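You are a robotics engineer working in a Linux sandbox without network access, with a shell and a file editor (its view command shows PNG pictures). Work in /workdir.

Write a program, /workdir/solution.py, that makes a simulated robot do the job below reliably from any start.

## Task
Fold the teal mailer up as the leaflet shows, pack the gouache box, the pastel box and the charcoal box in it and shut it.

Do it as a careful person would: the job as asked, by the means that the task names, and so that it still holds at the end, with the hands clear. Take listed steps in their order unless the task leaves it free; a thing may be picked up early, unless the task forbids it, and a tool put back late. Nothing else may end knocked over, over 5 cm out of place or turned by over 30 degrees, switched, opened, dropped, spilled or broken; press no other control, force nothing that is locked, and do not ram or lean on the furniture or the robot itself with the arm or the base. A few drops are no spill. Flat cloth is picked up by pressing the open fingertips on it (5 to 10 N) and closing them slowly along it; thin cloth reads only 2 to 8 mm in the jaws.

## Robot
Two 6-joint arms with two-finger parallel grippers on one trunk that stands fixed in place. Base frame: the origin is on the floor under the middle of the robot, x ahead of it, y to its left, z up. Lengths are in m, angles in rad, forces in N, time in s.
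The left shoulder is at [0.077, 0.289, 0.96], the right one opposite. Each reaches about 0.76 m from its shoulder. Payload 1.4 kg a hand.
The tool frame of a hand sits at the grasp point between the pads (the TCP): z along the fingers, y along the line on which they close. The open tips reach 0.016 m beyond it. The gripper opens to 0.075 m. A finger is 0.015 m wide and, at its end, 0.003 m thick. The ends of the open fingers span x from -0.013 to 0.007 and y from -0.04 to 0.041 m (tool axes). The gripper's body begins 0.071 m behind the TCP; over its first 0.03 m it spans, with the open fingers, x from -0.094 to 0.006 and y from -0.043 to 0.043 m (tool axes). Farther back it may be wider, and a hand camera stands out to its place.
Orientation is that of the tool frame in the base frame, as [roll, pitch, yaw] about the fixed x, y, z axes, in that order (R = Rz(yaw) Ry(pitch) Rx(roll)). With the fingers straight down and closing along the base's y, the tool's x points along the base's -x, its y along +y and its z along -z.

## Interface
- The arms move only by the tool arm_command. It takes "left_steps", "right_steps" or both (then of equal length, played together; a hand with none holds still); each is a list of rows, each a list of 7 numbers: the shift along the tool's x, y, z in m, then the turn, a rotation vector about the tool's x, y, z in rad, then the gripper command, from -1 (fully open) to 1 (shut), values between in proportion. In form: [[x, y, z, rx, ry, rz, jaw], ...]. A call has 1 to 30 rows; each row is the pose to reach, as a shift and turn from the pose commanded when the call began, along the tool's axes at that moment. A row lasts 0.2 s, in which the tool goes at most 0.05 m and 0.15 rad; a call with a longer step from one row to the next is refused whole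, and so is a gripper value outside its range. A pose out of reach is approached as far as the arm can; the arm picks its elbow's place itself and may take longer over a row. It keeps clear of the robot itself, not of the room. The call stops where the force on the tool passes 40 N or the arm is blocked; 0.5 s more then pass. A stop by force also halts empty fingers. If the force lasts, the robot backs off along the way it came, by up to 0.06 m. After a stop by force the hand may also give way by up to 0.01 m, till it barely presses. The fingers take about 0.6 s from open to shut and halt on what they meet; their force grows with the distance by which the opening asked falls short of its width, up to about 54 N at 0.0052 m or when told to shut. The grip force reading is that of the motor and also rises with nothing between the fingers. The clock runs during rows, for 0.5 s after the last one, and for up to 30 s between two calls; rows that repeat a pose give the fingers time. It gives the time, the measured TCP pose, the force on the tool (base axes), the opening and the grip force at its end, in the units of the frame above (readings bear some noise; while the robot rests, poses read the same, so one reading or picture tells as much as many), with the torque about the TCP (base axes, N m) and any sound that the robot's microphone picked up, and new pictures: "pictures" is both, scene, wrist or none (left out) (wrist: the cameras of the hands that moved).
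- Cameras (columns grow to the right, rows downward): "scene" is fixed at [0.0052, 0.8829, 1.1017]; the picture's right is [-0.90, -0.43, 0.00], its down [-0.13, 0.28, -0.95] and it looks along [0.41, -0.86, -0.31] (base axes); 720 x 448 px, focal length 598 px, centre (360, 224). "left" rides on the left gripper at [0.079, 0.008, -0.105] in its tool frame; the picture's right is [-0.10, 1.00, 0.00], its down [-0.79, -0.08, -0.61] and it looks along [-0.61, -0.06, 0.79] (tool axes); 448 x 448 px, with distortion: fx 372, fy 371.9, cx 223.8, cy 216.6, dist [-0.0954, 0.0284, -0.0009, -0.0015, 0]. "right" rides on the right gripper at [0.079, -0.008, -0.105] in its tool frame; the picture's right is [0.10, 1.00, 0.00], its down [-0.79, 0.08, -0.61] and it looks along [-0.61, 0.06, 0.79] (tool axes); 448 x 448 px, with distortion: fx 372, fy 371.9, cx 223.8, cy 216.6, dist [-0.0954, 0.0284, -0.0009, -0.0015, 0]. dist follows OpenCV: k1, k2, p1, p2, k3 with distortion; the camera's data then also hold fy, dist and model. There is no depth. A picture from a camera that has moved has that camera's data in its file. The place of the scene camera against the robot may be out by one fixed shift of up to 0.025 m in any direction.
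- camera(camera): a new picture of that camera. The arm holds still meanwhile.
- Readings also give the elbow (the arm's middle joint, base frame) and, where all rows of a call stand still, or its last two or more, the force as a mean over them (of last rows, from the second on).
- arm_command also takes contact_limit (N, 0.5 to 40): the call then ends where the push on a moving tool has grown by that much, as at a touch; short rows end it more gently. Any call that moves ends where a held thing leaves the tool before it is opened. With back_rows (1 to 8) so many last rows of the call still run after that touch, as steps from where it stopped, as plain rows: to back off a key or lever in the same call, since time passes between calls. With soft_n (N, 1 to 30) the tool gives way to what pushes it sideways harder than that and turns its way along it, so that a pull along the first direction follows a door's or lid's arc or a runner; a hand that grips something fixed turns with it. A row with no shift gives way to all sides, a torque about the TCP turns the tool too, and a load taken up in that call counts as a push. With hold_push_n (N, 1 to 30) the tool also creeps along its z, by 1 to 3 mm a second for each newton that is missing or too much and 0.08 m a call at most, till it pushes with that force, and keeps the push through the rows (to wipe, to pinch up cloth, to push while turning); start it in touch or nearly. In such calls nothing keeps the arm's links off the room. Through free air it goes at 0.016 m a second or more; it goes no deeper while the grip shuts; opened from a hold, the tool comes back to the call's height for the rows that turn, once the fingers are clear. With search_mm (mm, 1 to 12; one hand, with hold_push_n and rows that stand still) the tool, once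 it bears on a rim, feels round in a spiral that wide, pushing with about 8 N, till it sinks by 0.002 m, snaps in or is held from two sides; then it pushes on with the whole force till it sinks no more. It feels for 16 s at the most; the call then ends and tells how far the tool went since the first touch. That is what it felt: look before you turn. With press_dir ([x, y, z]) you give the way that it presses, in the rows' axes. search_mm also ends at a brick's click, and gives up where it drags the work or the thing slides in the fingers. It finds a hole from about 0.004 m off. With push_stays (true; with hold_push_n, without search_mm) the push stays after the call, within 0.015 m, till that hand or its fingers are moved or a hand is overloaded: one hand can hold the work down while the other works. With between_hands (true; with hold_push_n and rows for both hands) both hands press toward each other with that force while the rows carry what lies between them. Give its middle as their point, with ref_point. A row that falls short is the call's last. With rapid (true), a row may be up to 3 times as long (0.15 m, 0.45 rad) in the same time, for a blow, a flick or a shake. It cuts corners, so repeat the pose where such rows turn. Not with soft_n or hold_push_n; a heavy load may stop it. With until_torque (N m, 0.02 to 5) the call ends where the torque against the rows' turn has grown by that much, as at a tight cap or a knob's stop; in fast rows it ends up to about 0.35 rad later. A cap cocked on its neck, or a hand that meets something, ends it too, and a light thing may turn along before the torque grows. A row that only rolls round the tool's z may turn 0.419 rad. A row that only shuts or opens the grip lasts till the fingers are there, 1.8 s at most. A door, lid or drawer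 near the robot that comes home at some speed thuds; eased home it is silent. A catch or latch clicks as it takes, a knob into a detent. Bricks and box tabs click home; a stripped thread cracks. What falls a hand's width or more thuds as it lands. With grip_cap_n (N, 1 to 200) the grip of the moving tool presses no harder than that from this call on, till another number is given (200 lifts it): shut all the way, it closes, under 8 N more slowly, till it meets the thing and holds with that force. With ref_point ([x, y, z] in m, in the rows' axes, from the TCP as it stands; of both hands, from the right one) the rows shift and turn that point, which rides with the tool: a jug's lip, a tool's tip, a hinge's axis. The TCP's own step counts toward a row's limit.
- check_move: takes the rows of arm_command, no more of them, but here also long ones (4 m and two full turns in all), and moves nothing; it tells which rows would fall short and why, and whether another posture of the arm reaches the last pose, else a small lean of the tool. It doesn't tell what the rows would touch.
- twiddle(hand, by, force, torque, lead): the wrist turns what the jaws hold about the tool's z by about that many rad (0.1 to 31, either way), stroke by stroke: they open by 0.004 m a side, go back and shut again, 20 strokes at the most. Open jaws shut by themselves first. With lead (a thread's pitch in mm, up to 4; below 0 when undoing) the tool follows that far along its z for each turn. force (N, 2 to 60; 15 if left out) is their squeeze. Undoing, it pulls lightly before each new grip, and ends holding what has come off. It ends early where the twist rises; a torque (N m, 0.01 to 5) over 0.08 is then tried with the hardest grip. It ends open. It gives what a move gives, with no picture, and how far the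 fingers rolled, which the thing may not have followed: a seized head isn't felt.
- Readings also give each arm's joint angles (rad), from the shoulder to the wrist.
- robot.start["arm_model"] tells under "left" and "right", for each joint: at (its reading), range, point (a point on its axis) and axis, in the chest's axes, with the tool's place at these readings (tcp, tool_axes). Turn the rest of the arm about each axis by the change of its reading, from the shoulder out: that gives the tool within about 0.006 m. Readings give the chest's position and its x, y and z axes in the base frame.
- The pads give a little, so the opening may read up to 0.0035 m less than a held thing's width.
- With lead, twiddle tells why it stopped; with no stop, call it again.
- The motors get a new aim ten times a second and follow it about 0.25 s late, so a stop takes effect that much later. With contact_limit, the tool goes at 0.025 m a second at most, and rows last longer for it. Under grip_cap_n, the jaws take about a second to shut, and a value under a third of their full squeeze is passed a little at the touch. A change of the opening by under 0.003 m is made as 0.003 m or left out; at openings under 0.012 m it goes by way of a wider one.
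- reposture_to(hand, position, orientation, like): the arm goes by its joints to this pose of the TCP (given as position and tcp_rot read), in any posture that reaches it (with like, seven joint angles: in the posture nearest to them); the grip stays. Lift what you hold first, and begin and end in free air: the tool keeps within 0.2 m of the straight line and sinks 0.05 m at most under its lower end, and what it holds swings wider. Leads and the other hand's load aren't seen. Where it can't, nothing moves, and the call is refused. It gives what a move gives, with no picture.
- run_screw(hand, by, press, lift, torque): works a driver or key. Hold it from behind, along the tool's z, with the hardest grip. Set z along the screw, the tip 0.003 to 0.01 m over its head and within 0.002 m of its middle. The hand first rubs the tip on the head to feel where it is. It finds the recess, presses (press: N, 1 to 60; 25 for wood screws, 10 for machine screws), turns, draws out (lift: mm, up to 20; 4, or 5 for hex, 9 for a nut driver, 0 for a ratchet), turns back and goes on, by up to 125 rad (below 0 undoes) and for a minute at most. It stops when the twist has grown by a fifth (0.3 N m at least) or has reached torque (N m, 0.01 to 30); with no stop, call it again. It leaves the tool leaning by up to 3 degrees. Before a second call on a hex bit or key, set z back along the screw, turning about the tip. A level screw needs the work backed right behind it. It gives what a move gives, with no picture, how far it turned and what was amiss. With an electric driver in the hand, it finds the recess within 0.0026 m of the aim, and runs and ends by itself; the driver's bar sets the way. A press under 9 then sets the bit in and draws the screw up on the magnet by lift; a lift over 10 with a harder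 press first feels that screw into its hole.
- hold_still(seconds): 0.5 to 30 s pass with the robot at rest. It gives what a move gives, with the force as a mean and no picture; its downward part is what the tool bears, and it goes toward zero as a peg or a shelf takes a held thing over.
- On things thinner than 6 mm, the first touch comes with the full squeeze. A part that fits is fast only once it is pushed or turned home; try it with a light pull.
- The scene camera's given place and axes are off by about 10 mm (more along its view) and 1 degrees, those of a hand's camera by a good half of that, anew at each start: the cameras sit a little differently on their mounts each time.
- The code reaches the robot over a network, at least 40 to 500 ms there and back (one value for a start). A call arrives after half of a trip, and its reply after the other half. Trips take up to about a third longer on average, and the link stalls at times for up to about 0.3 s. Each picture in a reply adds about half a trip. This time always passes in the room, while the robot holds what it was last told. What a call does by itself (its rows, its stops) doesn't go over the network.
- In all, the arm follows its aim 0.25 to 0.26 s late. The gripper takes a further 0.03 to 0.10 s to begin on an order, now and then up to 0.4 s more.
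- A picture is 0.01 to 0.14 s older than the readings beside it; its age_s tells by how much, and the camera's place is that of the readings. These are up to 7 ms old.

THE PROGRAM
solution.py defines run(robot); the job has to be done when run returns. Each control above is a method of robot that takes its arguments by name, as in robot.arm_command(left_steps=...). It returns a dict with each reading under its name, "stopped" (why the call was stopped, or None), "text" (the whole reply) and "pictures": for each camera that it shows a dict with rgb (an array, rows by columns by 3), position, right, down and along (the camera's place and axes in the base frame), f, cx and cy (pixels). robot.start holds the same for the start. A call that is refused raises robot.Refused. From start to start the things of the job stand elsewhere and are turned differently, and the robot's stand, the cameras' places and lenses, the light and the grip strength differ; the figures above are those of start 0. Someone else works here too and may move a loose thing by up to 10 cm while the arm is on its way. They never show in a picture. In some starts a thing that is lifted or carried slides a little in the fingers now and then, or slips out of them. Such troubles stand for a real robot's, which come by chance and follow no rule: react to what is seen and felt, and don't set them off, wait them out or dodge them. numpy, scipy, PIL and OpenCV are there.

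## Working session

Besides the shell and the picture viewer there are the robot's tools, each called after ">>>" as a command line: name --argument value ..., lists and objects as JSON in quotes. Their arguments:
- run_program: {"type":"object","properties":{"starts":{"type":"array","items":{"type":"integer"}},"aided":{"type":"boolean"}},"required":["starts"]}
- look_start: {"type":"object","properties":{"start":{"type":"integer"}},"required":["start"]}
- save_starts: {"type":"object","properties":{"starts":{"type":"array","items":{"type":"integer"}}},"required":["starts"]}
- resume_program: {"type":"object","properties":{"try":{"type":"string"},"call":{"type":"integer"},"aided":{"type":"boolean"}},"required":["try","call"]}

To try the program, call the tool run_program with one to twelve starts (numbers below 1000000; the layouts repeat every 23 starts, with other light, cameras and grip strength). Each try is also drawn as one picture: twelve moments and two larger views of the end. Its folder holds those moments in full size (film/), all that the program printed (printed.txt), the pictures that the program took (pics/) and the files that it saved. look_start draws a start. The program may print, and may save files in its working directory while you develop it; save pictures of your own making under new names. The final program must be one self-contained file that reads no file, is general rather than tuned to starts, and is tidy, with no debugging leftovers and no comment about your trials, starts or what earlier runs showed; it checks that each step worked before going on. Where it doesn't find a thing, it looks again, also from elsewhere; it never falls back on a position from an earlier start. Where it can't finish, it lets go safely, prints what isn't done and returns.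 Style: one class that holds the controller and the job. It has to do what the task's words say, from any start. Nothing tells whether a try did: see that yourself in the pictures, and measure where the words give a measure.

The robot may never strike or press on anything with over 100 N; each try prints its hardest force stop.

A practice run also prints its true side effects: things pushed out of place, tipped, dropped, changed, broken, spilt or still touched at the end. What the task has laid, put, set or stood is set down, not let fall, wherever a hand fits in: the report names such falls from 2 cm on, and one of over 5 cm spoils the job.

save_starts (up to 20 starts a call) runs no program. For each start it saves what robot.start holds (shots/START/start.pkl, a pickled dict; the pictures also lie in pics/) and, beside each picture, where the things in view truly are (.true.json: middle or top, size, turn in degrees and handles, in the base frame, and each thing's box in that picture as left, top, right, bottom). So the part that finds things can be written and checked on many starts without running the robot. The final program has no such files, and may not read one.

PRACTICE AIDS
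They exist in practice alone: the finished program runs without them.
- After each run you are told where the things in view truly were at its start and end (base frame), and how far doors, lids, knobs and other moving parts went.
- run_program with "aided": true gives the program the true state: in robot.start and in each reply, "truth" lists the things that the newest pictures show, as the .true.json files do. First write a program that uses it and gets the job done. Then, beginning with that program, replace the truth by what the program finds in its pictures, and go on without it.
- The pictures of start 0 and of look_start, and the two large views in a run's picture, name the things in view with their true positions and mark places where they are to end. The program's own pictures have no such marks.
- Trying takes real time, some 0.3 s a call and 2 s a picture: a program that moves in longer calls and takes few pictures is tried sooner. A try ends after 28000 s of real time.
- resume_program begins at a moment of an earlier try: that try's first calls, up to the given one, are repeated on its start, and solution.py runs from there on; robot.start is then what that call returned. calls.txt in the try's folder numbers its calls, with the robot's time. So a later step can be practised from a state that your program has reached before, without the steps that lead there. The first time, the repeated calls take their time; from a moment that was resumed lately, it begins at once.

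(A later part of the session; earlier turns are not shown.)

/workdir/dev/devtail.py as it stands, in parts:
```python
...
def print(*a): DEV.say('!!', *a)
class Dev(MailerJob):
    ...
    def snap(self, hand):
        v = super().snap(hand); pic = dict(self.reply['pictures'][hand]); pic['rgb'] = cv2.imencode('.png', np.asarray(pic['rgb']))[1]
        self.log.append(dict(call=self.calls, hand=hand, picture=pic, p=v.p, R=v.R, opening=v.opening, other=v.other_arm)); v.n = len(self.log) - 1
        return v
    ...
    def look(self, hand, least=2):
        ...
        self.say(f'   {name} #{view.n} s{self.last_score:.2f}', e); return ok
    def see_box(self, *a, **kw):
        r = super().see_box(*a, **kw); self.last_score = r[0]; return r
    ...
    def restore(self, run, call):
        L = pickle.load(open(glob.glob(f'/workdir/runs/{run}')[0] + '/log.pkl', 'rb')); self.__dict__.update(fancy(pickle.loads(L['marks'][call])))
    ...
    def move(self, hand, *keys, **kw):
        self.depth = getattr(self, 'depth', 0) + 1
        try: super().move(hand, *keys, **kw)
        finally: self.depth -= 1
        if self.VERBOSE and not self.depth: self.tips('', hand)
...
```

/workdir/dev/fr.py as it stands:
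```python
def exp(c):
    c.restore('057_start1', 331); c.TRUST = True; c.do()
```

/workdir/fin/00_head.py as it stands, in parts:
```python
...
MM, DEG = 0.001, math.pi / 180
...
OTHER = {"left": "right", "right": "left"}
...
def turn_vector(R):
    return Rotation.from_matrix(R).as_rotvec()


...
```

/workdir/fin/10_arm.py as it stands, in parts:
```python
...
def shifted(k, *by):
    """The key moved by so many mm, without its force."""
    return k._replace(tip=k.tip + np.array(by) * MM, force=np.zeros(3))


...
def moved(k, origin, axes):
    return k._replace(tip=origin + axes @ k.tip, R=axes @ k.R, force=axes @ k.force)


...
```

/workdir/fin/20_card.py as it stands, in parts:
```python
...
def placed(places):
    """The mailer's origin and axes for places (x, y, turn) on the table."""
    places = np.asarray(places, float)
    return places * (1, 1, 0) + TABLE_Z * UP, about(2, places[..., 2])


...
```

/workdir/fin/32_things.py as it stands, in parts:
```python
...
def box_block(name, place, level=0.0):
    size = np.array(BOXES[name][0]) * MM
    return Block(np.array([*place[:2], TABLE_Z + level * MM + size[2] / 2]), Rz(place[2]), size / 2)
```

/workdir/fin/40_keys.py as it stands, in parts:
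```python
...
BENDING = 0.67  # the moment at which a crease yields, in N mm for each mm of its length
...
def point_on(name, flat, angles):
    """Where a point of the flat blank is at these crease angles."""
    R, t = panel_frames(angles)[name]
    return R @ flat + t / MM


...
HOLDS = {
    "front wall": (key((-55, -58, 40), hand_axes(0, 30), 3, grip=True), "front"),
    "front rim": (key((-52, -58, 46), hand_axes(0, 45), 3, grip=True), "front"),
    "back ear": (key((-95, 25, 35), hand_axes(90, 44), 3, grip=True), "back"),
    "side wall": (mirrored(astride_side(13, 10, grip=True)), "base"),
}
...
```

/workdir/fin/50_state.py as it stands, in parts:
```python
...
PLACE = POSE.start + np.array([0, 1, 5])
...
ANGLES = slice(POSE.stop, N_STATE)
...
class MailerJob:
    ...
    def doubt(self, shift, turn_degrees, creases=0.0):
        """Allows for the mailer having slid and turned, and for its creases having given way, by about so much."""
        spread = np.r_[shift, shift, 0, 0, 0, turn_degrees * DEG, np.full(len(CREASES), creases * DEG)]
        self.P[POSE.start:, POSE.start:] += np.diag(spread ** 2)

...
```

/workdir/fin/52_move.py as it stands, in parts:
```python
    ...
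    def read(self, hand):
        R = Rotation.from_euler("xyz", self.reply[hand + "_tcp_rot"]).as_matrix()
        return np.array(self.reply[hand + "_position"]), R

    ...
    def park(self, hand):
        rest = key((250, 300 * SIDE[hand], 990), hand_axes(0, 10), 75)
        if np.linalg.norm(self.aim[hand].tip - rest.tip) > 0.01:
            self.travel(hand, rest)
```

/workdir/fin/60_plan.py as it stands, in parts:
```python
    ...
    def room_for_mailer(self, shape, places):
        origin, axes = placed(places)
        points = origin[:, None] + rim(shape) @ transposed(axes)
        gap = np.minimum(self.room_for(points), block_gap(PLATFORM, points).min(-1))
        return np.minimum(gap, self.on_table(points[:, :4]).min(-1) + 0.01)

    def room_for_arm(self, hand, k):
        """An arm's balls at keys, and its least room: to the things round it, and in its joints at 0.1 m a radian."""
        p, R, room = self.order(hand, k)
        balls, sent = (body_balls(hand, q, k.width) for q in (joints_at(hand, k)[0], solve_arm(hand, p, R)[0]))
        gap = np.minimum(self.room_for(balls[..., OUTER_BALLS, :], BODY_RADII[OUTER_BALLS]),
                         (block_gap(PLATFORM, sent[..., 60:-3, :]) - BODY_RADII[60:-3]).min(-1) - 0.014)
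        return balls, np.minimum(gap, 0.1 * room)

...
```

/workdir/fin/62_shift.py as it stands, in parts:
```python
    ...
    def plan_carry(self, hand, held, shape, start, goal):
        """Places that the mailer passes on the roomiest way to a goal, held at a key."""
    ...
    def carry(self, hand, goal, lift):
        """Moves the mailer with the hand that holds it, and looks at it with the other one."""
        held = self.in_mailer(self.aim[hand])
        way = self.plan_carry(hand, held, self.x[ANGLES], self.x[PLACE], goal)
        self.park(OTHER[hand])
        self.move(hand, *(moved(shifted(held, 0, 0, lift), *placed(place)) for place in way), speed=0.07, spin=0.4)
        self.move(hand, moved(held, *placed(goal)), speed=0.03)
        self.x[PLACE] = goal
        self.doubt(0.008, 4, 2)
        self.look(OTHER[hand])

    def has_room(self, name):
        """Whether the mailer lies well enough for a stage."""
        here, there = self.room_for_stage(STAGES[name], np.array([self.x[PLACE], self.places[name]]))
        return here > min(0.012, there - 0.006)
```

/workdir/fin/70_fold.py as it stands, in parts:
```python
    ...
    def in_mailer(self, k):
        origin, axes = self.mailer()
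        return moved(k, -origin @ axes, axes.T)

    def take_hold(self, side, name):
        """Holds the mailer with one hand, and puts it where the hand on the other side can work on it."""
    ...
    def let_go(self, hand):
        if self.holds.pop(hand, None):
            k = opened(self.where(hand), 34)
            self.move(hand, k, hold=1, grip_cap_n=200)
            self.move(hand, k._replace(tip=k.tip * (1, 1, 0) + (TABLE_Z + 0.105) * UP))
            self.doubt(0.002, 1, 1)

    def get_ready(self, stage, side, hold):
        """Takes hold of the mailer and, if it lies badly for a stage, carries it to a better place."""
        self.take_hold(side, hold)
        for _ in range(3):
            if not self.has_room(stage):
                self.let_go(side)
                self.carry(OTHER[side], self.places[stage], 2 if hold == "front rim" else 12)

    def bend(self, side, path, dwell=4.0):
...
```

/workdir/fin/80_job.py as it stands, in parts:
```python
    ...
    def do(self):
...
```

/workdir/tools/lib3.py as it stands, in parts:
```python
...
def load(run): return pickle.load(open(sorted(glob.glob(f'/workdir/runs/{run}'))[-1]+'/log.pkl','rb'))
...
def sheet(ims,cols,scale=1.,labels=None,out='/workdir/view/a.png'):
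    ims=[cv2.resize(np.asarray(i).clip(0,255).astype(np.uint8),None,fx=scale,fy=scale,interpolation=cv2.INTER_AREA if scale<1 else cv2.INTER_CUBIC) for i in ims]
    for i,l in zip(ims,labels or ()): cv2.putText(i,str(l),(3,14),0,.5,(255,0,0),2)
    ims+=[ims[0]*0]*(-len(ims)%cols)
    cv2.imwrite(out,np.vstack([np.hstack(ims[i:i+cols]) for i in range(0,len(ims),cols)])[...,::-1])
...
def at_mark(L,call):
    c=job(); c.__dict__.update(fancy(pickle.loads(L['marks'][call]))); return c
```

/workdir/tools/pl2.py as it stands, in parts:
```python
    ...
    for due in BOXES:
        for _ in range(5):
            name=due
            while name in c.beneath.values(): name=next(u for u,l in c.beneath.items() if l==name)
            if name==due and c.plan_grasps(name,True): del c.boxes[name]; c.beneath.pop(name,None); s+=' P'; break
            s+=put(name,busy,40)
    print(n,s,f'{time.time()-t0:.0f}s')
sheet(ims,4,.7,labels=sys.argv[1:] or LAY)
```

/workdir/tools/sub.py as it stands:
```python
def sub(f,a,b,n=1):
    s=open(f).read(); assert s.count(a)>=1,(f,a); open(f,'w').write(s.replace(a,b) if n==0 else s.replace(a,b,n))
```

```bash
cd /workdir && for s in 20 9 5; do echo "== $s"; sed -n '/lean_lid/,$p' runs/067_start$s/log.txt | cut -c1-150 | grep -v "^#" | head -$((s==20?12:24)); done; sed -n '/def side_path/,/^def on_side/p' fin/40_keys.py; sed -n 1,45p fin/40_keys.py | grep -v '^$'
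```

```text
== 20
== 9
  lean_lid 
   look 13 r2 m0.57 c0.92 @457,85,-103 err -1,0,0 B=92 L=-16(-18) lbe=90(82)
  fold_side right
   heard click, click 381
   look 14 r2 m0.49 c0.93 @458,87,-103 err -1,1,0 F=88 lbe=90(82) ro=90? rt=80(88) ri=99?(88) rbe=90?
  press_side right
   stop 391 row 8 (right hand): the arm was blocked
   stop 392 row 3 (left hand): the arm was blocked
   stop 393 row 4 (right hand): the arm was blocked
   stop 395 row 3 (right hand): the arm was blocked
   stop 399 row 1 (right hand): the arm was blocked
   look 15 r5 m0.54 c0.94 @474,76,-92 err -0,2,1 lbe=80(82) rt=94(90) ri=86(90)
  take_hold left side wall
  fold_side left
   heard click, click 445
   look 16 l2 m0.66 c0.92 @475,67,-93 err -0,-1,0 B=89 lo=90? lt=80(88) li=99(88) lbe=90?
  press_side left
   look 17 l2 m0.73 c0.94 @475,68,-93 err -1,0,1 lt=94(90) li=86(90)
  take_hold left side wall
  carry right 12
   look 18 l2 m0.68 c0.94 @406,44,-93 err 0,-1,-0 li=86(90)
   look 19 r2 m0.64 c0.93 @406,43,-93 err 1,1,0 li=86?(90)
   gouache #83 s0.86 err -0,0,-0
  move_box gouache
== 5
  lean_lid 
   look 24 r2 m0.57 c0.94 @424,114,-91 err -1,1,0 F=88 B=92 L=-16 lbe=90(86)
  fold_side right
   heard click, click 462
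   look 25 r2 m0.54 c0.93 @426,116,-91 err -0,1,0 lbe=91(86) ro=90 rt=81(88) ri=98(88) rbe=90?
  press_side right
   stop 474 row 7 (right hand): the arm was blocked
   stop 476 row 3 (right hand): the arm was blocked
   look 26 r2 m0.50 c0.96 @438,112,-83 err -2,3,-0 lbe=84(86) rt=92 ri=88(90)
  take_hold left side wall
  carry right 12
   look 27 l2 m0.67 c0.95 @428,3,-81 err 1,1,0 tilt1
  fold_side left
   stop 503 row 5 (left hand): the force on the tool passed its limit at 40 N (the readings are from a
!! left side wall: the left hand was stopped: stopped in row 5 (left hand): the force on the tool passed its limit at 40 N (the readings are from afte
   look 28 r2 m0.68 c0.95 @428,2,-81 err -1,1,0
  take_hold left side wall
   glance #88 n30 m0.33 c0.98
  fold_side left
   stop 524 row 4 (left hand): the force on the tool passed its limit at 40 N (the readings are from a
!! left side wall: the left hand was stopped: stopped in row 4 (left hand): the force on the tool passed its limit at 40 N (the readings are from afte
   look 29 r2 m0.58 c0.90 @431,0,-82 err 0,1,0
  take_hold left side wall
   glance #91 n30 m0.37 c0.98
def side_path(curled=False):
    """Raises the outer wall, and rolls the inner wall over it with the second finger; ends low astride both."""
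    sweep = []
    for outer, top, inner, width, lean, roll in (
            (20, 5, 5, 0, 8, 55), (35, 8, 8, 25, 8, 52), (50, 8, 8, 45, 10, 50), (70, 8, 8, 55, 14, 50),
            (88, 12, 10, 60, 18, 48), (90, 40, 12, 62, 20, 46), (90, 65, 12, 64, 22, 42), (90, 88, 12, 66, 22, 33),
            (90, 97, 25, 62, 22, 20), (90, 97, 43, 50, 22, 10), (90, 97, 60, 36, 22, 3)):
        angles = {"right outer": outer, "right top": top, "right inner": inner}
        force = inward("right inner", angles) * min(top / 16, 1) * BENDING * 111 / 45
        sweep.append(key(point_on("right inner", (214, -5, -1.5), angles), hand_axes(90, lean, roll), width, 1, force=force))
    sweep += [astride_side(22, 35, 84), astride_side(13, 37, 83)]
    if curled:
        return Path([shifted(sweep[6], u, 0, z) for u, z in ((65, 45), (45, 15), (10, 8))], sweep[7:], [])
    return Path([key((u, -5, z), hand_axes(90, 8, 55), 0, 1) for u, z in ((262, 45), (262, 7), (226, 7), (213, 16))], sweep, [])


def astride_side(z, width, u=94.5, grip=False):
    return key((u, -5, z), hand_axes(90, 22), width, grip=grip)


def on_side(z, newtons=0):
# ---------------------------------------------------------------- how the hands fold
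# Keys in the mailer's axes, from mm and degrees. Where there are two sides, they are those of the right one.
BENDING = 0.67  # the moment at which a crease yields, in N mm for each mm of its length
Path = namedtuple("Path", "come sweep leave")
def point_on(name, flat, angles):
    """Where a point of the flat blank is at these crease angles."""
    R, t = panel_frames(angles)[name]
    return R @ flat + t / MM
def inward(name, angles):
    """The normal of a panel's inner face."""
    return panel_frames(angles)[name][0][:, 2]
def touching(name, flat, angles, R, newtons):
    """The key at which the shut fingers push on the outer face of a panel."""
    Q, t = panel_frames(angles)[name]
    k = key(point_on(name, (*flat, 0), angles), R, force=Q[:, 2] * newtons)
    balls, radii = (k.tip + (BALLS[:55] - TIP) @ R.T - t) @ Q, BALL_RADII[:55]
    beside = np.maximum((balls[:, :2] @ BORDERS[name][0].T - BORDERS[name][1]).max(-1), 0)
    depth = np.where(beside < radii, balls[:, 2] + np.sqrt(np.maximum(radii ** 2 - beside ** 2, 0)), -1)
    return k._replace(tip=k.tip - Q[:, 2] * depth.max())
def crease_pinch(name, z, roll, width, back=0, newtons=0, grip=False):
    """One fingertip behind the crease of the flat front wall or tuck, the other at its edge; rolling lifts the edge."""
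    s, u, v = (1, -45, -57) if name == "front" else (-1, 0, 236)
    return key((u, v + s * back, z), hand_axes(0, 2, -s * roll), width, s, grip, -newtons * UP)
def base_hold(z, newtons=0):
    return key((-25, -5, z), hand_axes(0, 0, -45), force=-newtons * UP)
def front_wall_path():
    def at(v, z, roll=55, force=(0, 0, 0)):
        return key((28, v, z), hand_axes(0, 0, roll), force=force)
    sweep = [at(-109, 18, force=2 * inward("front", {"front": 25})), at(-99, 33, force=3 * inward("front", {"front": 40}))]
    for a in range(55, 161, 15):
        newtons = BENDING * 190 / 52 + a / 40
```

```bash
cd /workdir && sed -n 470,492p runs/067_start2/calls.txt | cut -c1-200; ls runs/067_start2 runs/067_start2/film | head -30; tail -5 runs/067_start20/log.txt | cut -c1-200; grep -n "fold_side\|lean_lid\|stop " runs/067_start20/log.txt | head -12 | cut -c1-150
```

```text
470 538.5 s check_move
471 541.7 s arm_command
472 541.9 s camera
473 542.6 s check_move
474 544.8 s arm_command
475 545.0 s camera
476 545.8 s check_move
477 547.3 s arm_command
478 547.4 s camera
479 548.3 s camera
480 548.8 s check_move
481 552.0 s arm_command
482 552.2 s check_move
483 553.4 s arm_command
484 553.6 s check_move
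485 559.0 s arm_command
486 559.2 s check_move
487 560.5 s arm_command
488 561.0 s check_move
489 563.2 s arm_command
490 563.4 s camera
491 564.1 s check_move
492 568.8 s arm_command
runs/067_start2:
calls.txt
film
film.png
log.pkl
log.txt
pics
printed.txt
solution.py

runs/067_start2/film:
00_0s.png
01_52s.png
02_150s.png
03_230s.png
04_394s.png
05_548s.png
06_703s.png
07_853s.png
08_1072s.png
09_1209s.png
10_1444s.png
11_1468s.png
    raise RuntimeError(f"{what}: it does not come right")
RuntimeError: right side wall: it does not come right

END F=89 B=92 L=-27 T=-3 lo=3 lt=1 li=1 lfe=86 lbe=66 lw=1 ro=52 rt=17 ri=73 rfe=88 rbe=88 rw=-2
calls 696 robot time 1227.4 real 1461 done: ['left ears']
20:   stop 132 row 7 (left hand): the force on the tool passed its limit at 40 N (the readings are from a
78:  fold_side right
81:  fold_side right
85:  fold_side right
89:  fold_side right
90:   stop 540 row 3 (right hand): the held thing left the tool
92:   stop 556 row 1 (left hand): the arm was blocked
95:  fold_side right
100:  fold_side right
102:   stop 597 row 2 (right hand): the held thing left the tool
105:  fold_side right
106:   stop 642 row 2 (right hand): the held thing left the tool
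```

```bash
cd /workdir && cat go; cat > tools/cm.py <<'EOF'
import sys,glob
L=[l.split() for l in open(glob.glob(f'runs/{sys.argv[1]}')[0]+'/calls.txt') if l[0].isdigit()]
D=[l for l in L if l[3]!='check_move']
if len(sys.argv)>3:
    a,b=map(int,sys.argv[2:4]); print(' '.join(f'{n}:{D[n-1][3][:3]}{float(D[n-1][1])-float(D[n-2][1]):.1f}' for n in range(a,b)))
else: print(D[int(sys.argv[2])-1][0])
EOF
python3 tools/cm.py 067_start2 458 496; sed -n 76,84p runs/067_start20/log.txt | cut -c1-150; head -3 runs/067_start2/calls.txt
```

```text
#!/bin/bash
# ./go RUN CALL [trust] : build a solution that resumes the job from a mark
printf "def exp(c):\n    c.restore('$1', $2); c.TRUST = ${3:-True}; c.do()\n" > /workdir/dev/fr.py; /workdir/mk2 dev/fr.py
458:cam1.1 459:arm5.4 460:arm1.2 461:arm1.6 462:arm1.6 463:arm1.8 464:arm1.7 465:arm1.4 466:arm1.3 467:arm1.2 468:arm1.4 469:arm2.1 470:arm1.6 471:arm1.2 472:arm1.2 473:arm1.4 474:arm1.8 475:arm1.3 476:arm1.6 477:arm1.5 478:arm2.1 479:arm1.5 480:arm0.9 481:arm2.1 482:arm2.4 483:arm1.5 484:arm1.5 485:arm2.5 486:arm4.0 487:arm1.4 488:arm1.8 489:arm1.1 490:arm2.1 491:cam0.2 492:arm5.3 493:arm1.0 494:cam0.1 495:cam2.9
  take_hold left front wall
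  take_hold right back ear
  fold_side right
   look 18 r2 m0.45 c0.90 @429,62,-94 err -0,-2,0 B=92 lbe=92(90) ro=52? rt=37(52) ri=71(54)
#471
  fold_side right
   JUMP teal mailer 479 [28.  9.  0.]
   look 19 r3 m0.47 c0.92 @441,68,-88 err -0,-2,-1 lbe=89 rt=37(58) ri=76(54)
#500
1 0.1 s check_move
2 1.2 s arm_command
3 1.4 s check_move
```

```bash
cd /workdir && cat > go <<'EOF'
#!/bin/bash
# ./go RUN CALL [trust] [code] : build a solution that resumes the job from a mark; prints the call number to resume at
printf "def exp(c):\n    c.restore('$1', $2); c.TRUST = ${3:-True}; ${4:-c.do()}\n" > /workdir/dev/fr.py; /workdir/mk2 dev/fr.py; cd /workdir; python3 tools/cm.py $1 $2
EOF
./go 067_start2 458 False "c.VERBOSE = True; c.fold_side('right')"; sed -n '/def side_path/,+1p;/^def on_side/,+3p;/^HOLDS/,/^$/p' fin/40_keys.py; sed -n 1,60p fin/20_card.py | grep -v '^$' | sed -n 1,45p
```

```text
790
def side_path(curled=False):
    """Raises the outer wall, and rolls the inner wall over it with the second finger; ends low astride both."""
def on_side(z, newtons=0):
    """The flat of the fingers across the top of the side wall."""
    return key((82, -4, z), hand_axes(90, 26, 55), force=-newtons * UP)

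HOLDS = {
    "front wall": (key((-55, -58, 40), hand_axes(0, 30), 3, grip=True), "front"),
    "front rim": (key((-52, -58, 46), hand_axes(0, 45), 3, grip=True), "front"),
    "back ear": (key((-95, 25, 35), hand_axes(90, 44), 3, grip=True), "back"),
    "side wall": (mirrored(astride_side(13, 10, grip=True)), "base"),
}

# ---------------------------------------------------------------- the mailer
# The mailer's own axes: u along its length, v from the front wall to the lid, z up from the table.
# Its panels are given as they lie in the flat blank, in mm; the right half is mirrored for the left.
CARD = 3 * MM
def blank_panels():
    """Name -> (parent, point on the crease, crease axis, outline, which outline edges are cut)."""
    def whole(half):
        return half + [(-u, v) for u, v in half[::-1]]
    panels = {
        "base": (None, (0, 0), (1, 0), whole([(98.4, -59), (98.4, 59)]), ""),
        "front": ("base", (0, -59), (-1, 0),
                  whole([(3, -114.9), (8, -118), (11, -125.5), (95, -125.5), (95, -59)]), "ccc...ccc."),
        "back": ("base", (0, 59), (1, 0), whole([(95, 59), (95, 126)]), ""),
        "lid": ("back", (0, 126), (1, 0), whole([(87, 126), (87, 241)]), ""),
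        "tuck": ("lid", (0, 241), (1, 0),
                 whole([(82, 241), (82, 280), (80.5, 288), (76, 294.5), (69.5, 299), (62, 300.5)]), "c" * 11),
    }
    ear = [(95, 62), (146, 62), (149, 65), (149, 107.5), (123.5, 121.8), (95, 123.8)]
    sides = {
        "outer": ("base", 98.4, [(98.4, -60), (165.4, -60), (165.4, 60), (98.4, 60)], "c.c."),
        "top": ("outer", 165.4, [(165.4, -55.5), (172, -55.5), (172, 55.5), (165.4, 55.5)], "c.c."),
        "inner": ("top", 172, [(172, -55.5), (236.5, -53.5), (236.5, -43), (236.5, -18), (236.5, 18), (236.5, 43),
                               (236.5, 53.5), (172, 55.5)], "cc.c.cc."),
        "front ear": ("front", 95, [(u, -v) for u, v in ear[::-1]], "ccccc."),
        "back ear": ("back", 95, ear, "ccccc."),
        "wing": ("lid", 87, [(87, 128), (100, 130.5), (110, 135), (120, 143), (130, 155), (144, 176), (144, 213),
                             (87, 233)], "ccccccc."),
    }
    for side, s in (("left", -1), ("right", 1)):
        for name, (parent, u, outline, cut) in sides.items():
            parent = parent if parent in panels else f"{side} {parent}"
            if s < 0:
                outline, cut = [(-a, b) for a, b in outline[::-1]], cut[-2::-1] + cut[-1]
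            panels[f"{side} {name}"] = (parent, (s * u, 0), (0, -s), outline, cut)
    return {name: (parent, np.array([*at, 1.5]) * MM, np.array([*axis, 0.0]), np.array(outline) * MM, cut)
            for name, (parent, at, axis, outline, cut) in panels.items()}
PANELS = blank_panels()
CREASES = [name for name in PANELS if name != "base"]
SLOTS = [np.array([(94, 19), (89.3, 19), (89.3, 43), (94, 43)])[::su * sv] * (su * MM, sv * MM)
         for su in (1, -1) for sv in (1, -1)]
def panel_frames(angles):
    """Where the points of the flat blank go at crease angles (an array, or degrees by name): name -> (R, shift)."""
    if isinstance(angles, dict):
        angles = np.array([angles.get(name, 0.0) for name in CREASES]) * DEG
    frames = {"base": (about(0, 0 * angles[..., 0]), 0 * angles[..., :3])}
```

>>> resume_program --try "067_start2" --call 790 --aided true

```text
start 2: the program ran to its end; ended at 1028 s after 99 calls; force stops 0; side effects: gift box left back ear is still touched; picture: runs/068_start2/film.png
truly, at the start (base frame, m): teal mailer middle [0.304, 0.169, 0.741], turned -104.0 degrees; gouache box middle [0.481, -0.074, 0.748], turned 156.0 degrees; teal mailer inside top [0.308, 0.168, 0.743], turned -104.0 degrees; pastel box middle [0.271, -0.153, 0.748], turned -83.0 degrees; charcoal box middle [0.423, -0.208, 0.748], turned 47.0 degrees; teal mailer right outer wall middle [0.274, 0.041, 0.741], turned to -0.0 degrees (shut 90.0, open 0.0); teal mailer back wall middle [0.395, 0.147, 0.741], turned to -0.0 degrees (shut 90.0, open 0.0); teal mailer right back ear middle [0.365, 0.03, 0.741], turned to 0.0 degrees (shut 90.0, open 0.0); teal mailer right inner wall middle [0.256, -0.03, 0.741], turned to 0.0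 degrees (shut 90.0, open 0.0); teal mailer front wall middle [0.215, 0.191, 0.741], turned to 0.0 degrees (shut 90.0, open 0.0); teal mailer right wall top middle [0.265, 0.005, 0.741], turned to 0.0 degrees (shut 90.0, open 0.0); teal mailer right front ear middle [0.187, 0.072, 0.741], turned to -0.0 degrees (shut 90.0, open 0.0); teal mailer lid middle [0.483, 0.126, 0.741], turned to -0.0 degrees (shut 90.0, open 0.0); teal mailer right lid wing middle [0.457, 0.017, 0.741], turned to 0.0 degrees (shut 90.0, open 0.0); teal mailer left outer wall middle [0.335, 0.297, 0.741], turned to -0.0 degrees (shut 90.0, open 0.0); teal mailer left back ear middle [0.421, 0.266, 0.741], turned to 0.0 degrees (shut 90.0, open 0.0)
truly, at the end (base frame, m): teal mailer middle [0.455, 0.05, 0.742], turned -107.0 degrees; gouache box middle [0.276, -0.283, 0.748], turned 117.0 degrees; teal mailer inside top [0.459, 0.048, 0.743], turned -107.0 degrees; pastel box middle [0.271, -0.153, 0.748], turned -83.0 degrees; charcoal box middle [0.444, -0.357, 0.748], turned 11.0 degrees; teal mailer left back ear middle [0.513, 0.13, 0.773], turned to 90.8 degrees (shut 90.0, open 0.0); teal mailer left front ear middle [0.45, 0.152, 0.775], turned to 87.0 degrees (shut 90.0, open 0.0); teal mailer left outer wall middle [0.494, 0.176, 0.742], turned to 0.5 degrees (shut 90.0, open 0.0); teal mailer left wall top middle [0.505, 0.211, 0.742], turned to 1.0 degrees (shut 90.0, open 0.0); teal mailer left lid wing middle [0.556, 0.135, 0.864], turned to 1.6 degrees (shut 90.0, open 0.0); teal mailer back wall middle [0.51, 0.032, 0.775], turned to 92.1 degrees (shut 90.0, open 0.0); teal mailer left inner wall middle [0.516, 0.245, 0.744], turned to 1.0 degrees (shut 90.0, open 0.0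); teal mailer front wall middle [0.396, 0.068, 0.775], turned to 86.1 degrees (shut 90.0, open 0.0); teal mailer lid middle [0.523, 0.028, 0.864], turned to -17.1 degrees (shut 90.0, open 0.0); teal mailer right inner wall middle [0.422, -0.056, 0.814], turned to 72.1 degrees (shut 90.0, open 0.0); teal mailer right wall top middle [0.413, -0.085, 0.798], turned to 32.9 degrees (shut 90.0, open 0.0)
truly, parts that move: teal mailer right outer wall turns from 90 (shut) to 0 (open) degrees: -0 at the start, -0.3 to 90.5 on the way, 51.5 at the end; teal mailer back wall turns from 90 (shut) to 0 (open) degrees: -0 at the start, -0.1 to 141 on the way, 92.1 at the end; teal mailer right back ear turns from 90 (shut) to 0 (open) degrees: 0 at the start, -10.3 to 150.1 on the way, 88.3 at the end; teal mailer right inner wall turns from 90 (shut) to 0 (open) degrees: 0 at the start, -16.2 to 124.2 on the way, 72.1 at the end; teal mailer front wall turns from 90 (shut) to 0 (open) degrees: 0 at the start, 0 to 148.2 on the way, 86.1 at the end; teal mailer right wall top turns from 90 (shut) to 0 (open) degrees: 0 at the start, -10.5 to 59.8 on the way, 32.9 at the end; teal mailer right front ear turns from 90 (shut) to 0 (open) degrees: -0 at the start, -27.8 to 142.9 on the way, 83.8 at the end; teal mailer lid turns from 90 (shut) to 0 (open) degrees: -0 at the start, -34.8 to 18.6 on the way, -17.1 at the end
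```

```bash
cd /workdir && cut -c1-170 runs/068*/log.txt; ls runs/068*/pics | wc -l
```

```text
  fold_side right
       #460 r:262,-5,16 lag 1,0,0 w0.0 | 0,2,1 t0
       #462 r:262,-5,7 lag 0,-0,-1 w0.0 | 0,2,1 t0
       #464 l:-97,23,35 lag -0,-2,-1 w2.0 | -0,3,1 t5 lo=5 rt=-7 ri=-10
       #466 r:219,-5,8 lag -6,-0,8 w0.0 | -11,3,1 t4 rt=-10 ri=-16
       #468 l:-100,19,30 lag 6,2,2 w2.3 | -10,2,1 t0 lo=1 ro=16
       #470 r:211,-5,38 lag -6,0,7 w0.0 | -3,2,1 t0 ro=28 rt=-5 ri=-10
       #472 r:190,-6,68 lag 5,1,-3 w25.0 | -3,2,1 t0 ro=38 rt=8 ri=-0
       #474 r:180,-6,78 lag 0,1,-1 w44.9 | -4,3,1 t0 ro=51
       #476 r:147,-5,92 lag 0,-0,-1 w55.4 | -4,3,1 t0 ro=71 rfe=87 rbe=89
       #478 r:108,-4,95 lag 1,-1,-2 w61.2 | -4,3,1 t0 ro=90 ri=4 rfe=90
       #480 r:87,-4,80 lag -1,-1,-1 w61.2 | -4,3,1 t0 rt=23 ri=27
       #482 r:78,-4,62 lag -2,-1,-0 w64.0 | -4,3,1 t0 lbe=92 rt=32 ri=49
       #484 r:73,-2,53 lag 6,-3,-7 w67.1 | -4,3,1 t0 ri=63
       #486 r:71,-1,50 lag 14,-4,-13 w61.6 | -4,3,1 t0 ri=72
       #488 r:81,0,32 lag 7,-5,1 w49.5 | -4,3,1 t0 F=86 rt=35 ri=104
       #490 r:85,-0,29 lag 6,-5,0 w35.9 | -4,3,1 t0 ri=118
       #492 r:79,-4,23 lag 5,-1,-1 w35.1 | -4,3,1 t0 rt=32 ri=120
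       #494 r:79,-5,14 lag 4,0,-1 w35.5 | -4,3,1 t0 ri=124
   stop 496 row 2 (right hand): the held thing left the tool
       #498 r:92,-5,10 lag 1,0,5 w14.8 | -1,3,-0 t0 rt=50
       #500 r:95,-5,10 lag -0,-0,5 w8.2 | -1,3,-0 t0 rt=56
       #502 r:95,-7,7 lag -0,2,-0 w9.0 | -1,3,-0 t0 rt=60 ri=120
       #504 r:91,-7,10 lag 2,2,-0 w16.0 | -1,3,-0 t0 rt=55
       #506 r:91,-7,21 lag 2,2,4 w16.0 | -1,3,-0 t0 rt=52
       #508 r:95,-6,21 lag -0,1,4 w8.6 | -1,3,-0 t0 rt=58
       #510 r:95,-8,18 lag -0,3,-11 w8.6 | -1,3,-0 t0
       #512 r:92,-8,13 lag 1,3,-3 w15.6 | -1,3,-0 t0 rt=53
       #514 r:95,-8,98 lag -0,3,2 w29.6 | -1,3,-0 t0 ro=52 rt=33 ri=72 rfe=84
       #516 l:-93,22,31 lag -1,-1,2 w2.0 | -1,3,-0 t0
   look 0 r2 m0.41 c0.91 @447,46,-108 err -1,-1,-1 lbe=91(84) rt=33(47) ri=72(58) rfe=84?(90)
END F=86 B=92 L=-17 T=12 lo=0 lt=1 li=1 lfe=87 lbe=91 lw=2 ro=52 rt=33 ri=72 rfe=84 rbe=88 rw=-1
calls 523 robot time 1024.9 real 89 done: ['left ears']
64
```

```bash
cd /workdir && for s in 0 2 3 13; do echo "== $s"; grep -A2 "fold_side" runs/065_start$s/log.txt | grep -v "^#\|^--" | cut -c1-130 | head -7; done; cat > /tmp/e3.py <<'EOF'
import sys,glob; sys.path.insert(0,'tools'); from lib3 import *
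fs=sorted(glob.glob('runs/068_start2/pics/*scene.png')); print(len(fs), fs[0], fs[-1])
ims=[cv2.imread(f)[130:330,230:470,::-1] for f in fs[9:18]]
sheet(ims,5,1.3,labels=[f[-14:-10] for f in fs[9:18]])
EOF
python3 /tmp/e3.py
```

```text
== 0
  fold_side right
   heard click, click 375
   look 10 r2 m0.43 @459,96,-102 err -0,1,-0 lbe=92(83) ro=90? rt=81(88) ri=98?(88) rbe=90?
  fold_side left
   stop 444 row 2 (left hand): the held thing left the tool
   heard click, click 447
== 2
  fold_side right
   stop 494 row 2 (right hand): the held thing left the tool
   look 23 r10 m0.40 @355,100,-98 err -0,-0,-0 F=88 lfe=89(99) ro=90 rt=79(87) ri=100(103) rbe=90?
== 3
  fold_side right
   look 13 r5 m0.51 @461,97,-99 err 0,-1,0 lbe=89(84) ro=90 rt=79(100) ri=101(75) rbe=90
  press_side right
  fold_side left
   stop 440 row 2 (left hand): the held thing left the tool
   heard click, click 444
== 13
  fold_side right
   heard click, click 384
   look 14 r2 m0.54 @462,93,-101 err 1,-0,0 lbe=91(84) ro=90? rt=81(88) ri=98?(88) rbe=90?
  fold_side left
   heard click, click 440
   look 17 l2 m0.53 @427,24,-96 err 1,-1,-0 lo=90 lt=81(88) li=98(88) lfe=90 lbe=90?
30 runs/068_start2/pics/843_scene.png runs/068_start2/pics/942_scene.png
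```

View /workdir/view/a.png

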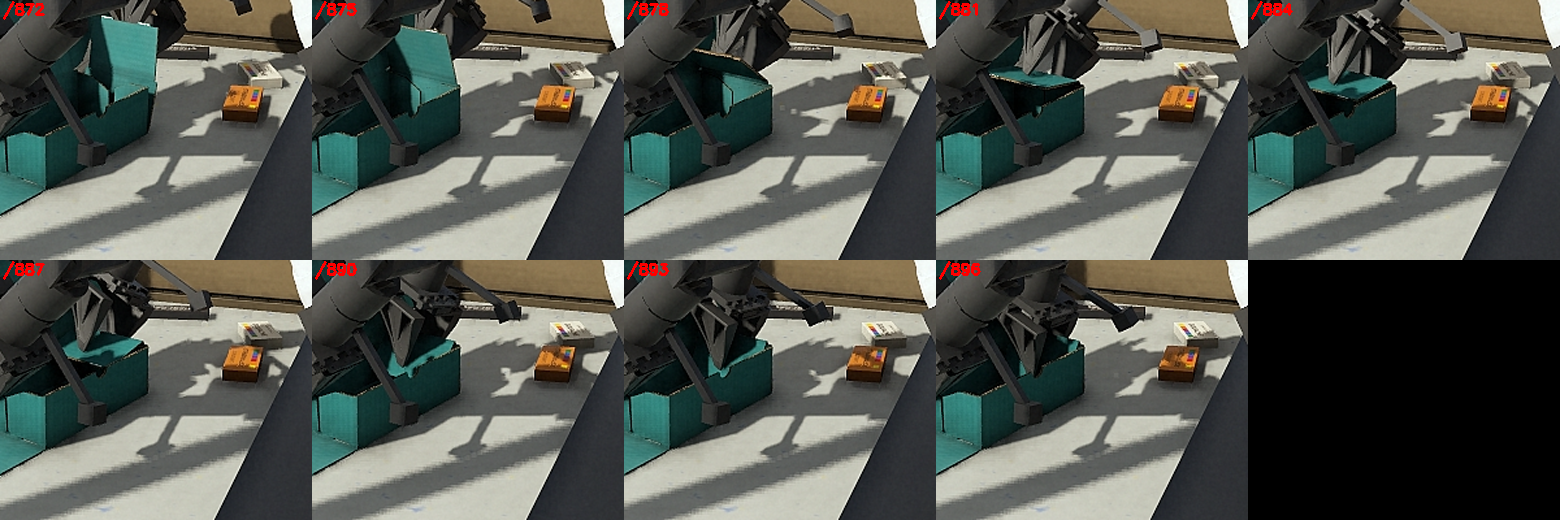

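```bash
cd /workdir && for s in 2 15 20; do echo "== $s"; sed -n '/raise_walls/,/fold_side/p' runs/067_start$s/log.txt | grep -v "^#\|glance\|take_hold" | cut -c1-150 ; done; sed -n '/^def back_ear_path/,/^def side_path/p' fin/40_keys.py | grep -v '^$'
```

```text
== 2
  raise_walls 
   look 8 l2 m0.68 c0.96 @359,80,2 err -1,-1,-0 F=144 lfe=-16 rfe=-16
   look 9 r2 m0.46 c0.94 @361,79,3 err -1,1,-0 F=88 B=79 L=6 T=15 lfe=-13(-16) rfe=-13(-16)
  fold_ears right
  carry left 12
   look 10 r8 m0.51 c0.92 @418,181,-71 err 1,-0,-1 tilt1 F=103 B=74(76)
  carry left 12
   look 11 r15 m0.25 c0.89 @393,-54,-139 err 3,5,-0 tilt5 F=95(82) B=54 L=-2(2) T=11 lo=2(-2) lt=3 lfe=-13(-17) lbe=2(-4) ro=1(26) rt=-7(-13) ri=-13(-
  carry left 12
   look 12 r6 m0.23 c0.85 @460,43,-111 err -2,11,-2 tilt5 F=90(87) B=62 L=-2?(5) BAD
   look 13 r5 m0.21 c0.88 @467,34,-108 err 2,-8,2 tilt3 B=58(62) L=1? rfe=68(87) rbe=87(81) BAD
  fold_ears right
  carry left 12
   look 14 r5 m0.25 c0.85 @451,44,-105 err 8,6,2 tilt5 rbe=87(95) BAD
   look 15 r4 m0.22 c0.91 @443,42,-105 err 2,3,1 tilt4 rfe=83(97) BAD
  fold_ears left
   look 16 l2 m0.57 c0.94 @442,38,-107 err -2,-1,-1 lfe=87 lbe=83 ro=6(2) rt=-4(-7) ri=-8(-11)
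  lean_lid 
   look 17 r2 m0.44 c0.90 @444,39,-107 err -2,1,-1 B=92 L=-17 lbe=90(84) ro=6?(2)
  fold_side right
== 15
  raise_walls 
   look 9 l3 m0.58 c0.95 @413,-11,-0 err -1,0,-0 F=144 lfe=-16 rfe=-16
   look 10 r2 m0.45 c0.93 @409,-11,1 err -1,0,0 F=88 B=79 L=4 T=14 lfe=-13(-16) rfe=-13?
  fold_ears right
  carry left 12
   look 11 r2 m0.59 c0.95 @424,56,-95 err 1,-0,-0 F=92 B=75
   look 12 r3 m0.61 c0.97 @425,56,-94 err 1,-0,-1 B=60 rfe=94 rbe=83
  fold_ears left
   look 13 l2 m0.53 c0.96 @424,54,-95 err -1,-1,-0 lfe=85 lbe=86
  carry right 12
   look 14 l2 m0.51 c0.97 @429,-9,-109 err -2,-1,-0
  lean_lid 
   look 15 r2 m0.63 c0.92 @430,-8,-109 err -1,0,0 F=89 B=92 L=-16 lbe=90(86)
  fold_side right
== 20
  raise_walls 
   look 10 l2 m0.62 c0.97 @352,43,13 err -1,-1,0 F=144 lfe=-16 rfe=-16
   look 11 r2 m0.40 c0.95 @352,42,14 err -2,1,0 F=89 B=81 T=15 lfe=-13(-16) lbe=-5(1) rfe=-13?(-15) rbe=-5(0)
  fold_ears right
  carry left 12
   look 12 r8 m0.47 c0.92 @431,178,-73 err 1,-2,-0 tilt2 F=102 lbe=-5(-1) rbe=-6(-2)
  carry left 12
   look 13 r14 m0.29 c0.94 @395,-17,-134 err 1,0,0 tilt2 F=95(91) B=62(58) L=-27(-17) T=-4(-9) ro=5(12) rfe=-12(-19) rbe=-6(2)
  carry left 12
   look 14 r2 m0.21 c0.90 @464,57,-107 err -1,-1,-0 tilt2 F=91 B=75(59) L=-26(-17) T=-4?(-8) lbe=-3(1) ro=1(9) rt=1(-6) rfe=-12(-18) rbe=-6(2) BAD
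   look 15 r2 m0.44 c0.95 @467,60,-107 err 1,2,-0 tilt1 B=71 rfe=88 rbe=88(91)
  fold_ears left
  carry right 12
   look 16 l2 m0.54 c0.94 @431,61,-92 err -2,0,-1
   look 17 l2 m0.45 c0.93 @432,60,-92 err -1,-1,0 B=66 lfe=86 lbe=89
  fold_side right
def back_ear_path(back):
    sweep = [touching("right back ear", (132, 92), {"back": back + give, "right back ear": a},
                      hand_axes(90, lean, roll), (a > 0) * BENDING * 62 / 40)
             for a, give, lean, roll in ((-15, -3, 30, 50), (15, 3, 30, 50), (40, 8, 32, 48), (65, 8, 35, 45),
                                         (88, 3, 38, 40), (108, -3, 42, 33), (128, -8, 45, 24), (148, -12, 45, 14))]
    return Path([shifted(sweep[0], 45, 5, 25), sweep[0]], sweep[1:],
                [shifted(sweep[6], 0, -5, 0), shifted(sweep[5], 0, -10, 5), shifted(sweep[4], 10, -15, 15),
                 shifted(sweep[3], 50, -35, 60)])
def front_ear_path():
    sweep = [touching("right front ear", (130, -94), {"front": 90, "right front ear": a}, hand_axes(90, 18, 20),
                      min(max(a / 16, 0), 1) * BENDING * 62 / 38) for a in (-35, 5, 35, 60, 85, 105, 130, 155)]
    return Path([shifted(sweep[0], 20, 0, 60), sweep[0]], sweep[1:],
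                [*(shifted(k, 0, 0, 0) for k in sweep[6:3:-1]), shifted(sweep[3], 10, 5, 0), shifted(sweep[3], 40, 0, 70)])
def lid_lean_path():
    """Bends the lid back, so that the side walls pass its wings."""
    def at(a, off=0, newtons=0):
        angles = {"back": 92, "lid": a}
        return key(point_on("lid", (30, 225, 3 + off), angles), hand_axes(90, 55), force=-newtons * inward("lid", angles))
    return Path([at(0, 30), at(0)], [at(-15, 0, 2), at(-33, 0, 3)], [at(-20), at(0, 30)])
def side_path(curled=False):
```

```bash
cd /workdir && cat > /tmp/e3.py <<'EOF'
import sys,glob,pickle; sys.path.insert(0,'tools'); from top2 import *
import inspect; print(inspect.getsource(at_mark))
for s,n in ((2,10),(20,12)):
    L=pickle.load(open(f'runs/067_start{s}/log.pkl','rb')); lk=L['looks'][n]; print(lk['x0'][PLACE]/(MM,MM,DEG), lk['x'][PLACE]/(MM,MM,DEG), sorted(L['marks'])[:14], L['views'][lk['views'][0]]['call'])
EOF
python3 /tmp/e3.py; grep -n "JUMP\|stop" runs/067_start2/log.txt runs/067_start20/log.txt | head -8 | cut -c1-140
```

```text
def at_mark(L,call):
    c=job(); c.__dict__.update(fancy(pickle.loads(L['marks'][call]))); return c

[ 447.168   48.189 -106.157] [417.629 180.526 -70.578] [73, 91, 110, 120, 129, 138, 146, 154, 162, 180, 197, 247, 366, 402] 260
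[ 450.895   71.19  -104.577] [431.212 177.648 -72.939] [72, 90, 109, 127, 140, 150, 158, 167, 176, 184, 194, 203, 219, 236] 299
runs/067_start2/log.txt:73:   stop 478 row 2 (right hand): the held thing left the tool
runs/067_start2/log.txt:77:   stop 512 row 3 (right hand): the held thing left the tool
runs/067_start2/log.txt:81:   stop 529 row 1 (left hand): the arm was blocked
runs/067_start2/log.txt:82:   stop 532 row 3 (right hand): the held thing left the tool
runs/067_start2/log.txt:83:   JUMP teal mailer 547 [-13. -30.  25.]
runs/067_start2/log.txt:84:   JUMP teal mailer 549 [  1.   3. -21.]
runs/067_start2/log.txt:88:   stop 564 row 1 (left hand): the arm was blocked
runs/067_start2/log.txt:89:   stop 565 row 3 (left hand): the arm was blocked
```

```bash
cd /workdir && sed -n '/look 9 /,/look 10/p' runs/067_start2/log.txt | cut -c1-100; python3 tools/cm.py 067_start2 247 262; cat > /tmp/e3.py <<'EOF'
import sys,glob,pickle; sys.path.insert(0,'tools'); from top2 import *
ims=[]
for s,n,m in ((2,10,247),(20,12,None)):
    L=pickle.load(open(f'runs/067_start{s}/log.pkl','rb')); lk=L['looks'][n]
    m=max(k for k in L['marks'] if k<L['views'][lk['views'][0]]['call']); c=at_mark(L,m)
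    held=HOLDS['front wall'][0]; way=c.plan_carry('left',held,c.x[ANGLES],c.x[PLACE],c.places['right ears'])
    print((way[::3]/(MM,MM,DEG)).round().tolist()); print((c.room_for_mailer(c.x[ANGLES],way)[::3]/MM).round(), (c.room_for_arm('left',moved(held,*placed(way)))[1][::3]/MM).round())
    c.boxes={k:box_block(k,p) for k,p in c.boxes.items()}; ims.append(top(c,[c.x[PLACE],c.places['right ears'],lk['x'][PLACE]]))
    ims.append(cv2.resize(cv2.imdecode(L['views'][lk['views'][-1]]['picture']['rgb'],1),(330,330)))
sheet([np.hstack(ims[:2]),np.hstack(ims[2:])],2,.9)
EOF
python3 /tmp/e3.py
```

```text
   look 9 r2 m0.46 c0.94 @361,79,3 err -1,1,-0 F=88 B=79 L=6 T=15 lfe=-13(-16) rfe=-13(-16)
#247
  fold_ears right
  take_hold right front wall
   glance #55 n123 m0.52 c0.94
  carry left 12
   look 10 r8 m0.51 c0.92 @418,181,-71 err 1,-0,-1 tilt1 F=103 B=74(76)
247:cam2.2 248:arm3.5 249:arm4.9 250:arm6.4 251:cam0.3 252:arm1.7 253:arm1.0 254:arm1.5 255:arm1.9 256:arm7.2 257:arm2.8 258:arm1.4 259:arm3.2 260:cam0.1 261:arm3.6
[[361.0, 79.0, 3.0], [374.0, 144.0, -16.0], [389.0, 182.0, -36.0], [403.0, 191.0, -54.0], [418.0, 172.0, -72.0], [432.0, 124.0, -89.0], [447.0, 48.0, -106.0]]
[43. 51. 24. 13. -7. 37. 44.] [ 6.  4. 24. 53. 72. 81. 62.]
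[[352.0, 42.0, 14.0], [363.0, 133.0, 4.0], [375.0, 193.0, -9.0], [389.0, 222.0, -25.0], [404.0, 222.0, -43.0], [420.0, 191.0, -64.0], [438.0, 129.0, -87.0]]
[36. 54. 58. 58. 40.  8. 42.] [ 9.  4.  4. 16. 47. 65. 82.]
```

View /workdir/view/a.png

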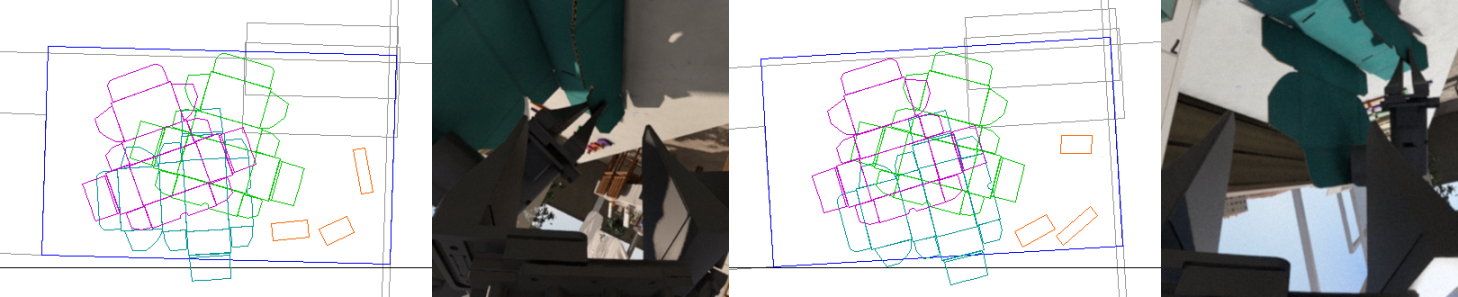

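```bash
cd /workdir && cat > /tmp/e1.py <<'EOF'
exec(open('tools/sub.py').read())
sub('fin/40_keys.py', '''    for outer, top, inner, width, lean, roll in (
            (20, 5, 5, 0, 8, 55), (35, 8, 8, 25, 8, 52), (50, 8, 8, 45, 10, 50), (70, 8, 8, 55, 14, 50),
            (88, 12, 10, 60, 18, 48), (90, 40, 12, 62, 20, 46), (90, 65, 12, 64, 22, 42), (90, 88, 12, 66, 22, 33),
            (90, 97, 25, 62, 22, 20), (90, 97, 43, 50, 22, 10), (90, 97, 60, 36, 22, 3)):
''', '''    for outer, top, inner, u, width, lean, roll in (
            (20, 5, 5, 214, 0, 8, 55), (35, 8, 8, 208, 25, 8, 52), (50, 8, 8, 200, 35, 10, 50), (70, 8, 6, 192, 35, 14, 50),
            (88, 12, 5, 187, 35, 18, 48), (90, 40, 5, 187, 35, 20, 46), (90, 65, 6, 187, 40, 22, 42),
            (90, 90, 8, 188, 40, 22, 33), (90, 100, 22, 196, 44, 22, 20), (90, 97, 43, 208, 44, 22, 10),
            (90, 97, 60, 214, 36, 22, 3)):
''')
sub('fin/40_keys.py', 'min(top / 16, 1) * BENDING * 111 / 45', 'min(top / 16, 1) * BENDING * 111 / (u - 168)')
sub('fin/40_keys.py', 'point_on("right inner", (214, -5, -1.5), angles)', 'point_on("right inner", (u, -5, -1.5), angles)')
sub('fin/62_shift.py', '''        """Moves the mailer with the hand that holds it, and looks at it with the other one."""
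        held = self.in_mailer(self.aim[hand])
        way = self.plan_carry(hand, held, self.x[ANGLES], self.x[PLACE], goal)
        self.park(OTHER[hand])
        self.move(hand, *(moved(shifted(held, 0, 0, lift), *placed(place)) for place in way), speed=0.07, spin=0.4)
        self.move(hand, moved(held, *placed(goal)), speed=0.03)
        self.x[PLACE] = goal
        self.doubt(0.008, 4, 2)
        self.look(OTHER[hand])
''', '''        """Moves the mailer with the hand that holds it, whose camera tells if it slips; the other one looks at the end."""
        held, seen, slipped = self.in_mailer(self.aim[hand]), None, False
        way = self.plan_carry(hand, held, self.x[ANGLES], self.x[PLACE], goal)
        self.park(OTHER[hand])
        for leg in (way[:1], *np.array_split(way[1:], math.ceil(len(way) / 3))):
            self.move(hand, *(moved(shifted(held, 0, 0, lift), *placed(place)) for place in leg), speed=0.07, spin=0.4)
            teal, self.x[PLACE] = self.snap(hand).teal > 0.5, leg[-1]
            slipped = seen is not None and self.change(teal, seen) > 0.2
            seen = teal
            if slipped:
                break
        self.move(hand, moved(held, *placed(self.x[PLACE])), speed=0.03)
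        self.doubt(0.008, 4, 2)
        if not slipped:
            self.look(OTHER[hand])
        now = self.in_mailer(self.aim[hand])
        if slipped or np.linalg.norm(now.tip - held.tip) > 0.015 or np.linalg.norm(turn_vector(now.R.T @ held.R)) > 0.15:
            self.let_go(hand)
            self.doubt(0.03 if slipped else 0.005, 10 if slipped else 3, 5)
            self.look(OTHER[hand])

    def change(self, teal, seen):
        return (teal ^ seen).sum() / max((teal | seen).sum(), 1)
''')
sub('fin/70_fold.py', '''        for _ in range(3):
            if not self.has_room(stage):
                self.let_go(side)
                self.carry(OTHER[side], self.places[stage], 2 if hold == "front rim" else 12)
''', '''        for _ in range(5):
            if not self.has_room(stage):
                self.let_go(side)
                self.carry(OTHER[side], self.places[stage], 2 if hold == "front rim" else 12)
                self.take_hold(side, hold)
''')
sub('dev/devtail.py', '''    def see_box(self''', '''    def change(self, *a):
        r = super().change(*a); self.out.write(f' ~{r:.2f}'); return r
    def see_box(self''')
EOF
python3 /tmp/e1.py; grep -n "teal" fin/30_view.py fin/54_see.py | head -12; grep -n "def place_distance" -A4 fin/*.py | cut -d- -f3-; sed -n '/fold_ears right/,$p' runs/067_start17/log.txt | grep -v "^#" | cut -c1-140 | head -24; ./go 067_start15 397 False "c.VERBOSE = True; c.fold_side('right')"
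```

```text
fin/30_view.py:21:        size=np.array(light.shape[::-1]), rgb=smooth, light=light, tint=tint, teal=tint / (light + 10))
fin/30_view.py:61:def teal_edges(view, px, normal, reach):
fin/30_view.py:62:    """Looks along each normal for the place where teal ends; gives which are in sight, which were found, how far off."""
fin/30_view.py:68:    tint, teal, hidden = sample(view.tint, lines), sample(view.teal, lines), sample(view.hidden, lines) > 0.01
fin/30_view.py:72:    beyond = np.minimum(np.minimum(teal[:, 8:-4], teal[:, 10:-2]), teal[:, 12:])
fin/30_view.py:73:    fits = (teal[:, :-12] > 0.3) & (beyond < 0.6 * teal[:, :-12]) & ~hidden[:, :-12] & ~hidden[:, 12:]
fin/30_view.py:108:    """Best place (row, column), turn and score of the flat blank in a map that is 1 for teal, -1 for not."""
fin/54_see.py:36:            teal, seen = self.rectify(view, view.teal, grid)
fin/54_see.py:37:            votes, count = votes + seen * np.clip((teal - 0.3) * 10, -1, 1), count + seen
fin/20_card.py:131:def place_distance(a, b):
    return np.linalg.norm((np.asarray(a) - b) * (1, 1, 0.17), axis=-1)


  fold_ears right
  take_hold right front wall
   glance #54 n129 m0.53 c0.95
  carry left 12
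   look 8 r2 m0.65 c0.95 @453,104,-101 err 2,-1,-0
   look 9 r2 m0.54 c0.95 @454,105,-100 err 0,-1,0 B=61 rfe=88 rbe=87
  fold_ears left
  take_hold left front wall
   glance #59 n132 m0.48 c0.96
   look 10 l2 m0.61 c0.96 @457,105,-101 err 1,0,-0 lfe=90 lbe=86
  take_hold left front wall
  take_hold right back ear
  lean_lid 
   JUMP teal mailer 326 [ 26. -16.   0.]
   JUMP teal mailer 327 [20. -6.  0.]
   look 11 r6 m0.51 c0.94 @509,78,-73 err 1,-1,0 B=92 L=3(5) T=10 lbe=63(86) BAD
  lean_lid 
   look 12 r2 m0.55 c0.93 @514,76,-70 err -2,0,1 L=-10 lbe=59(63)
  fold_side right
!! right side wall: the right hand cannot reach its aim
   look 13 r2 m0.60 c0.95 @515,75,-70 err -1,-1,1 B=79(81) lbe=69
  take_hold left front wall
   glance #72 n85 m0.34 c0.95
  carry right 12
696
```

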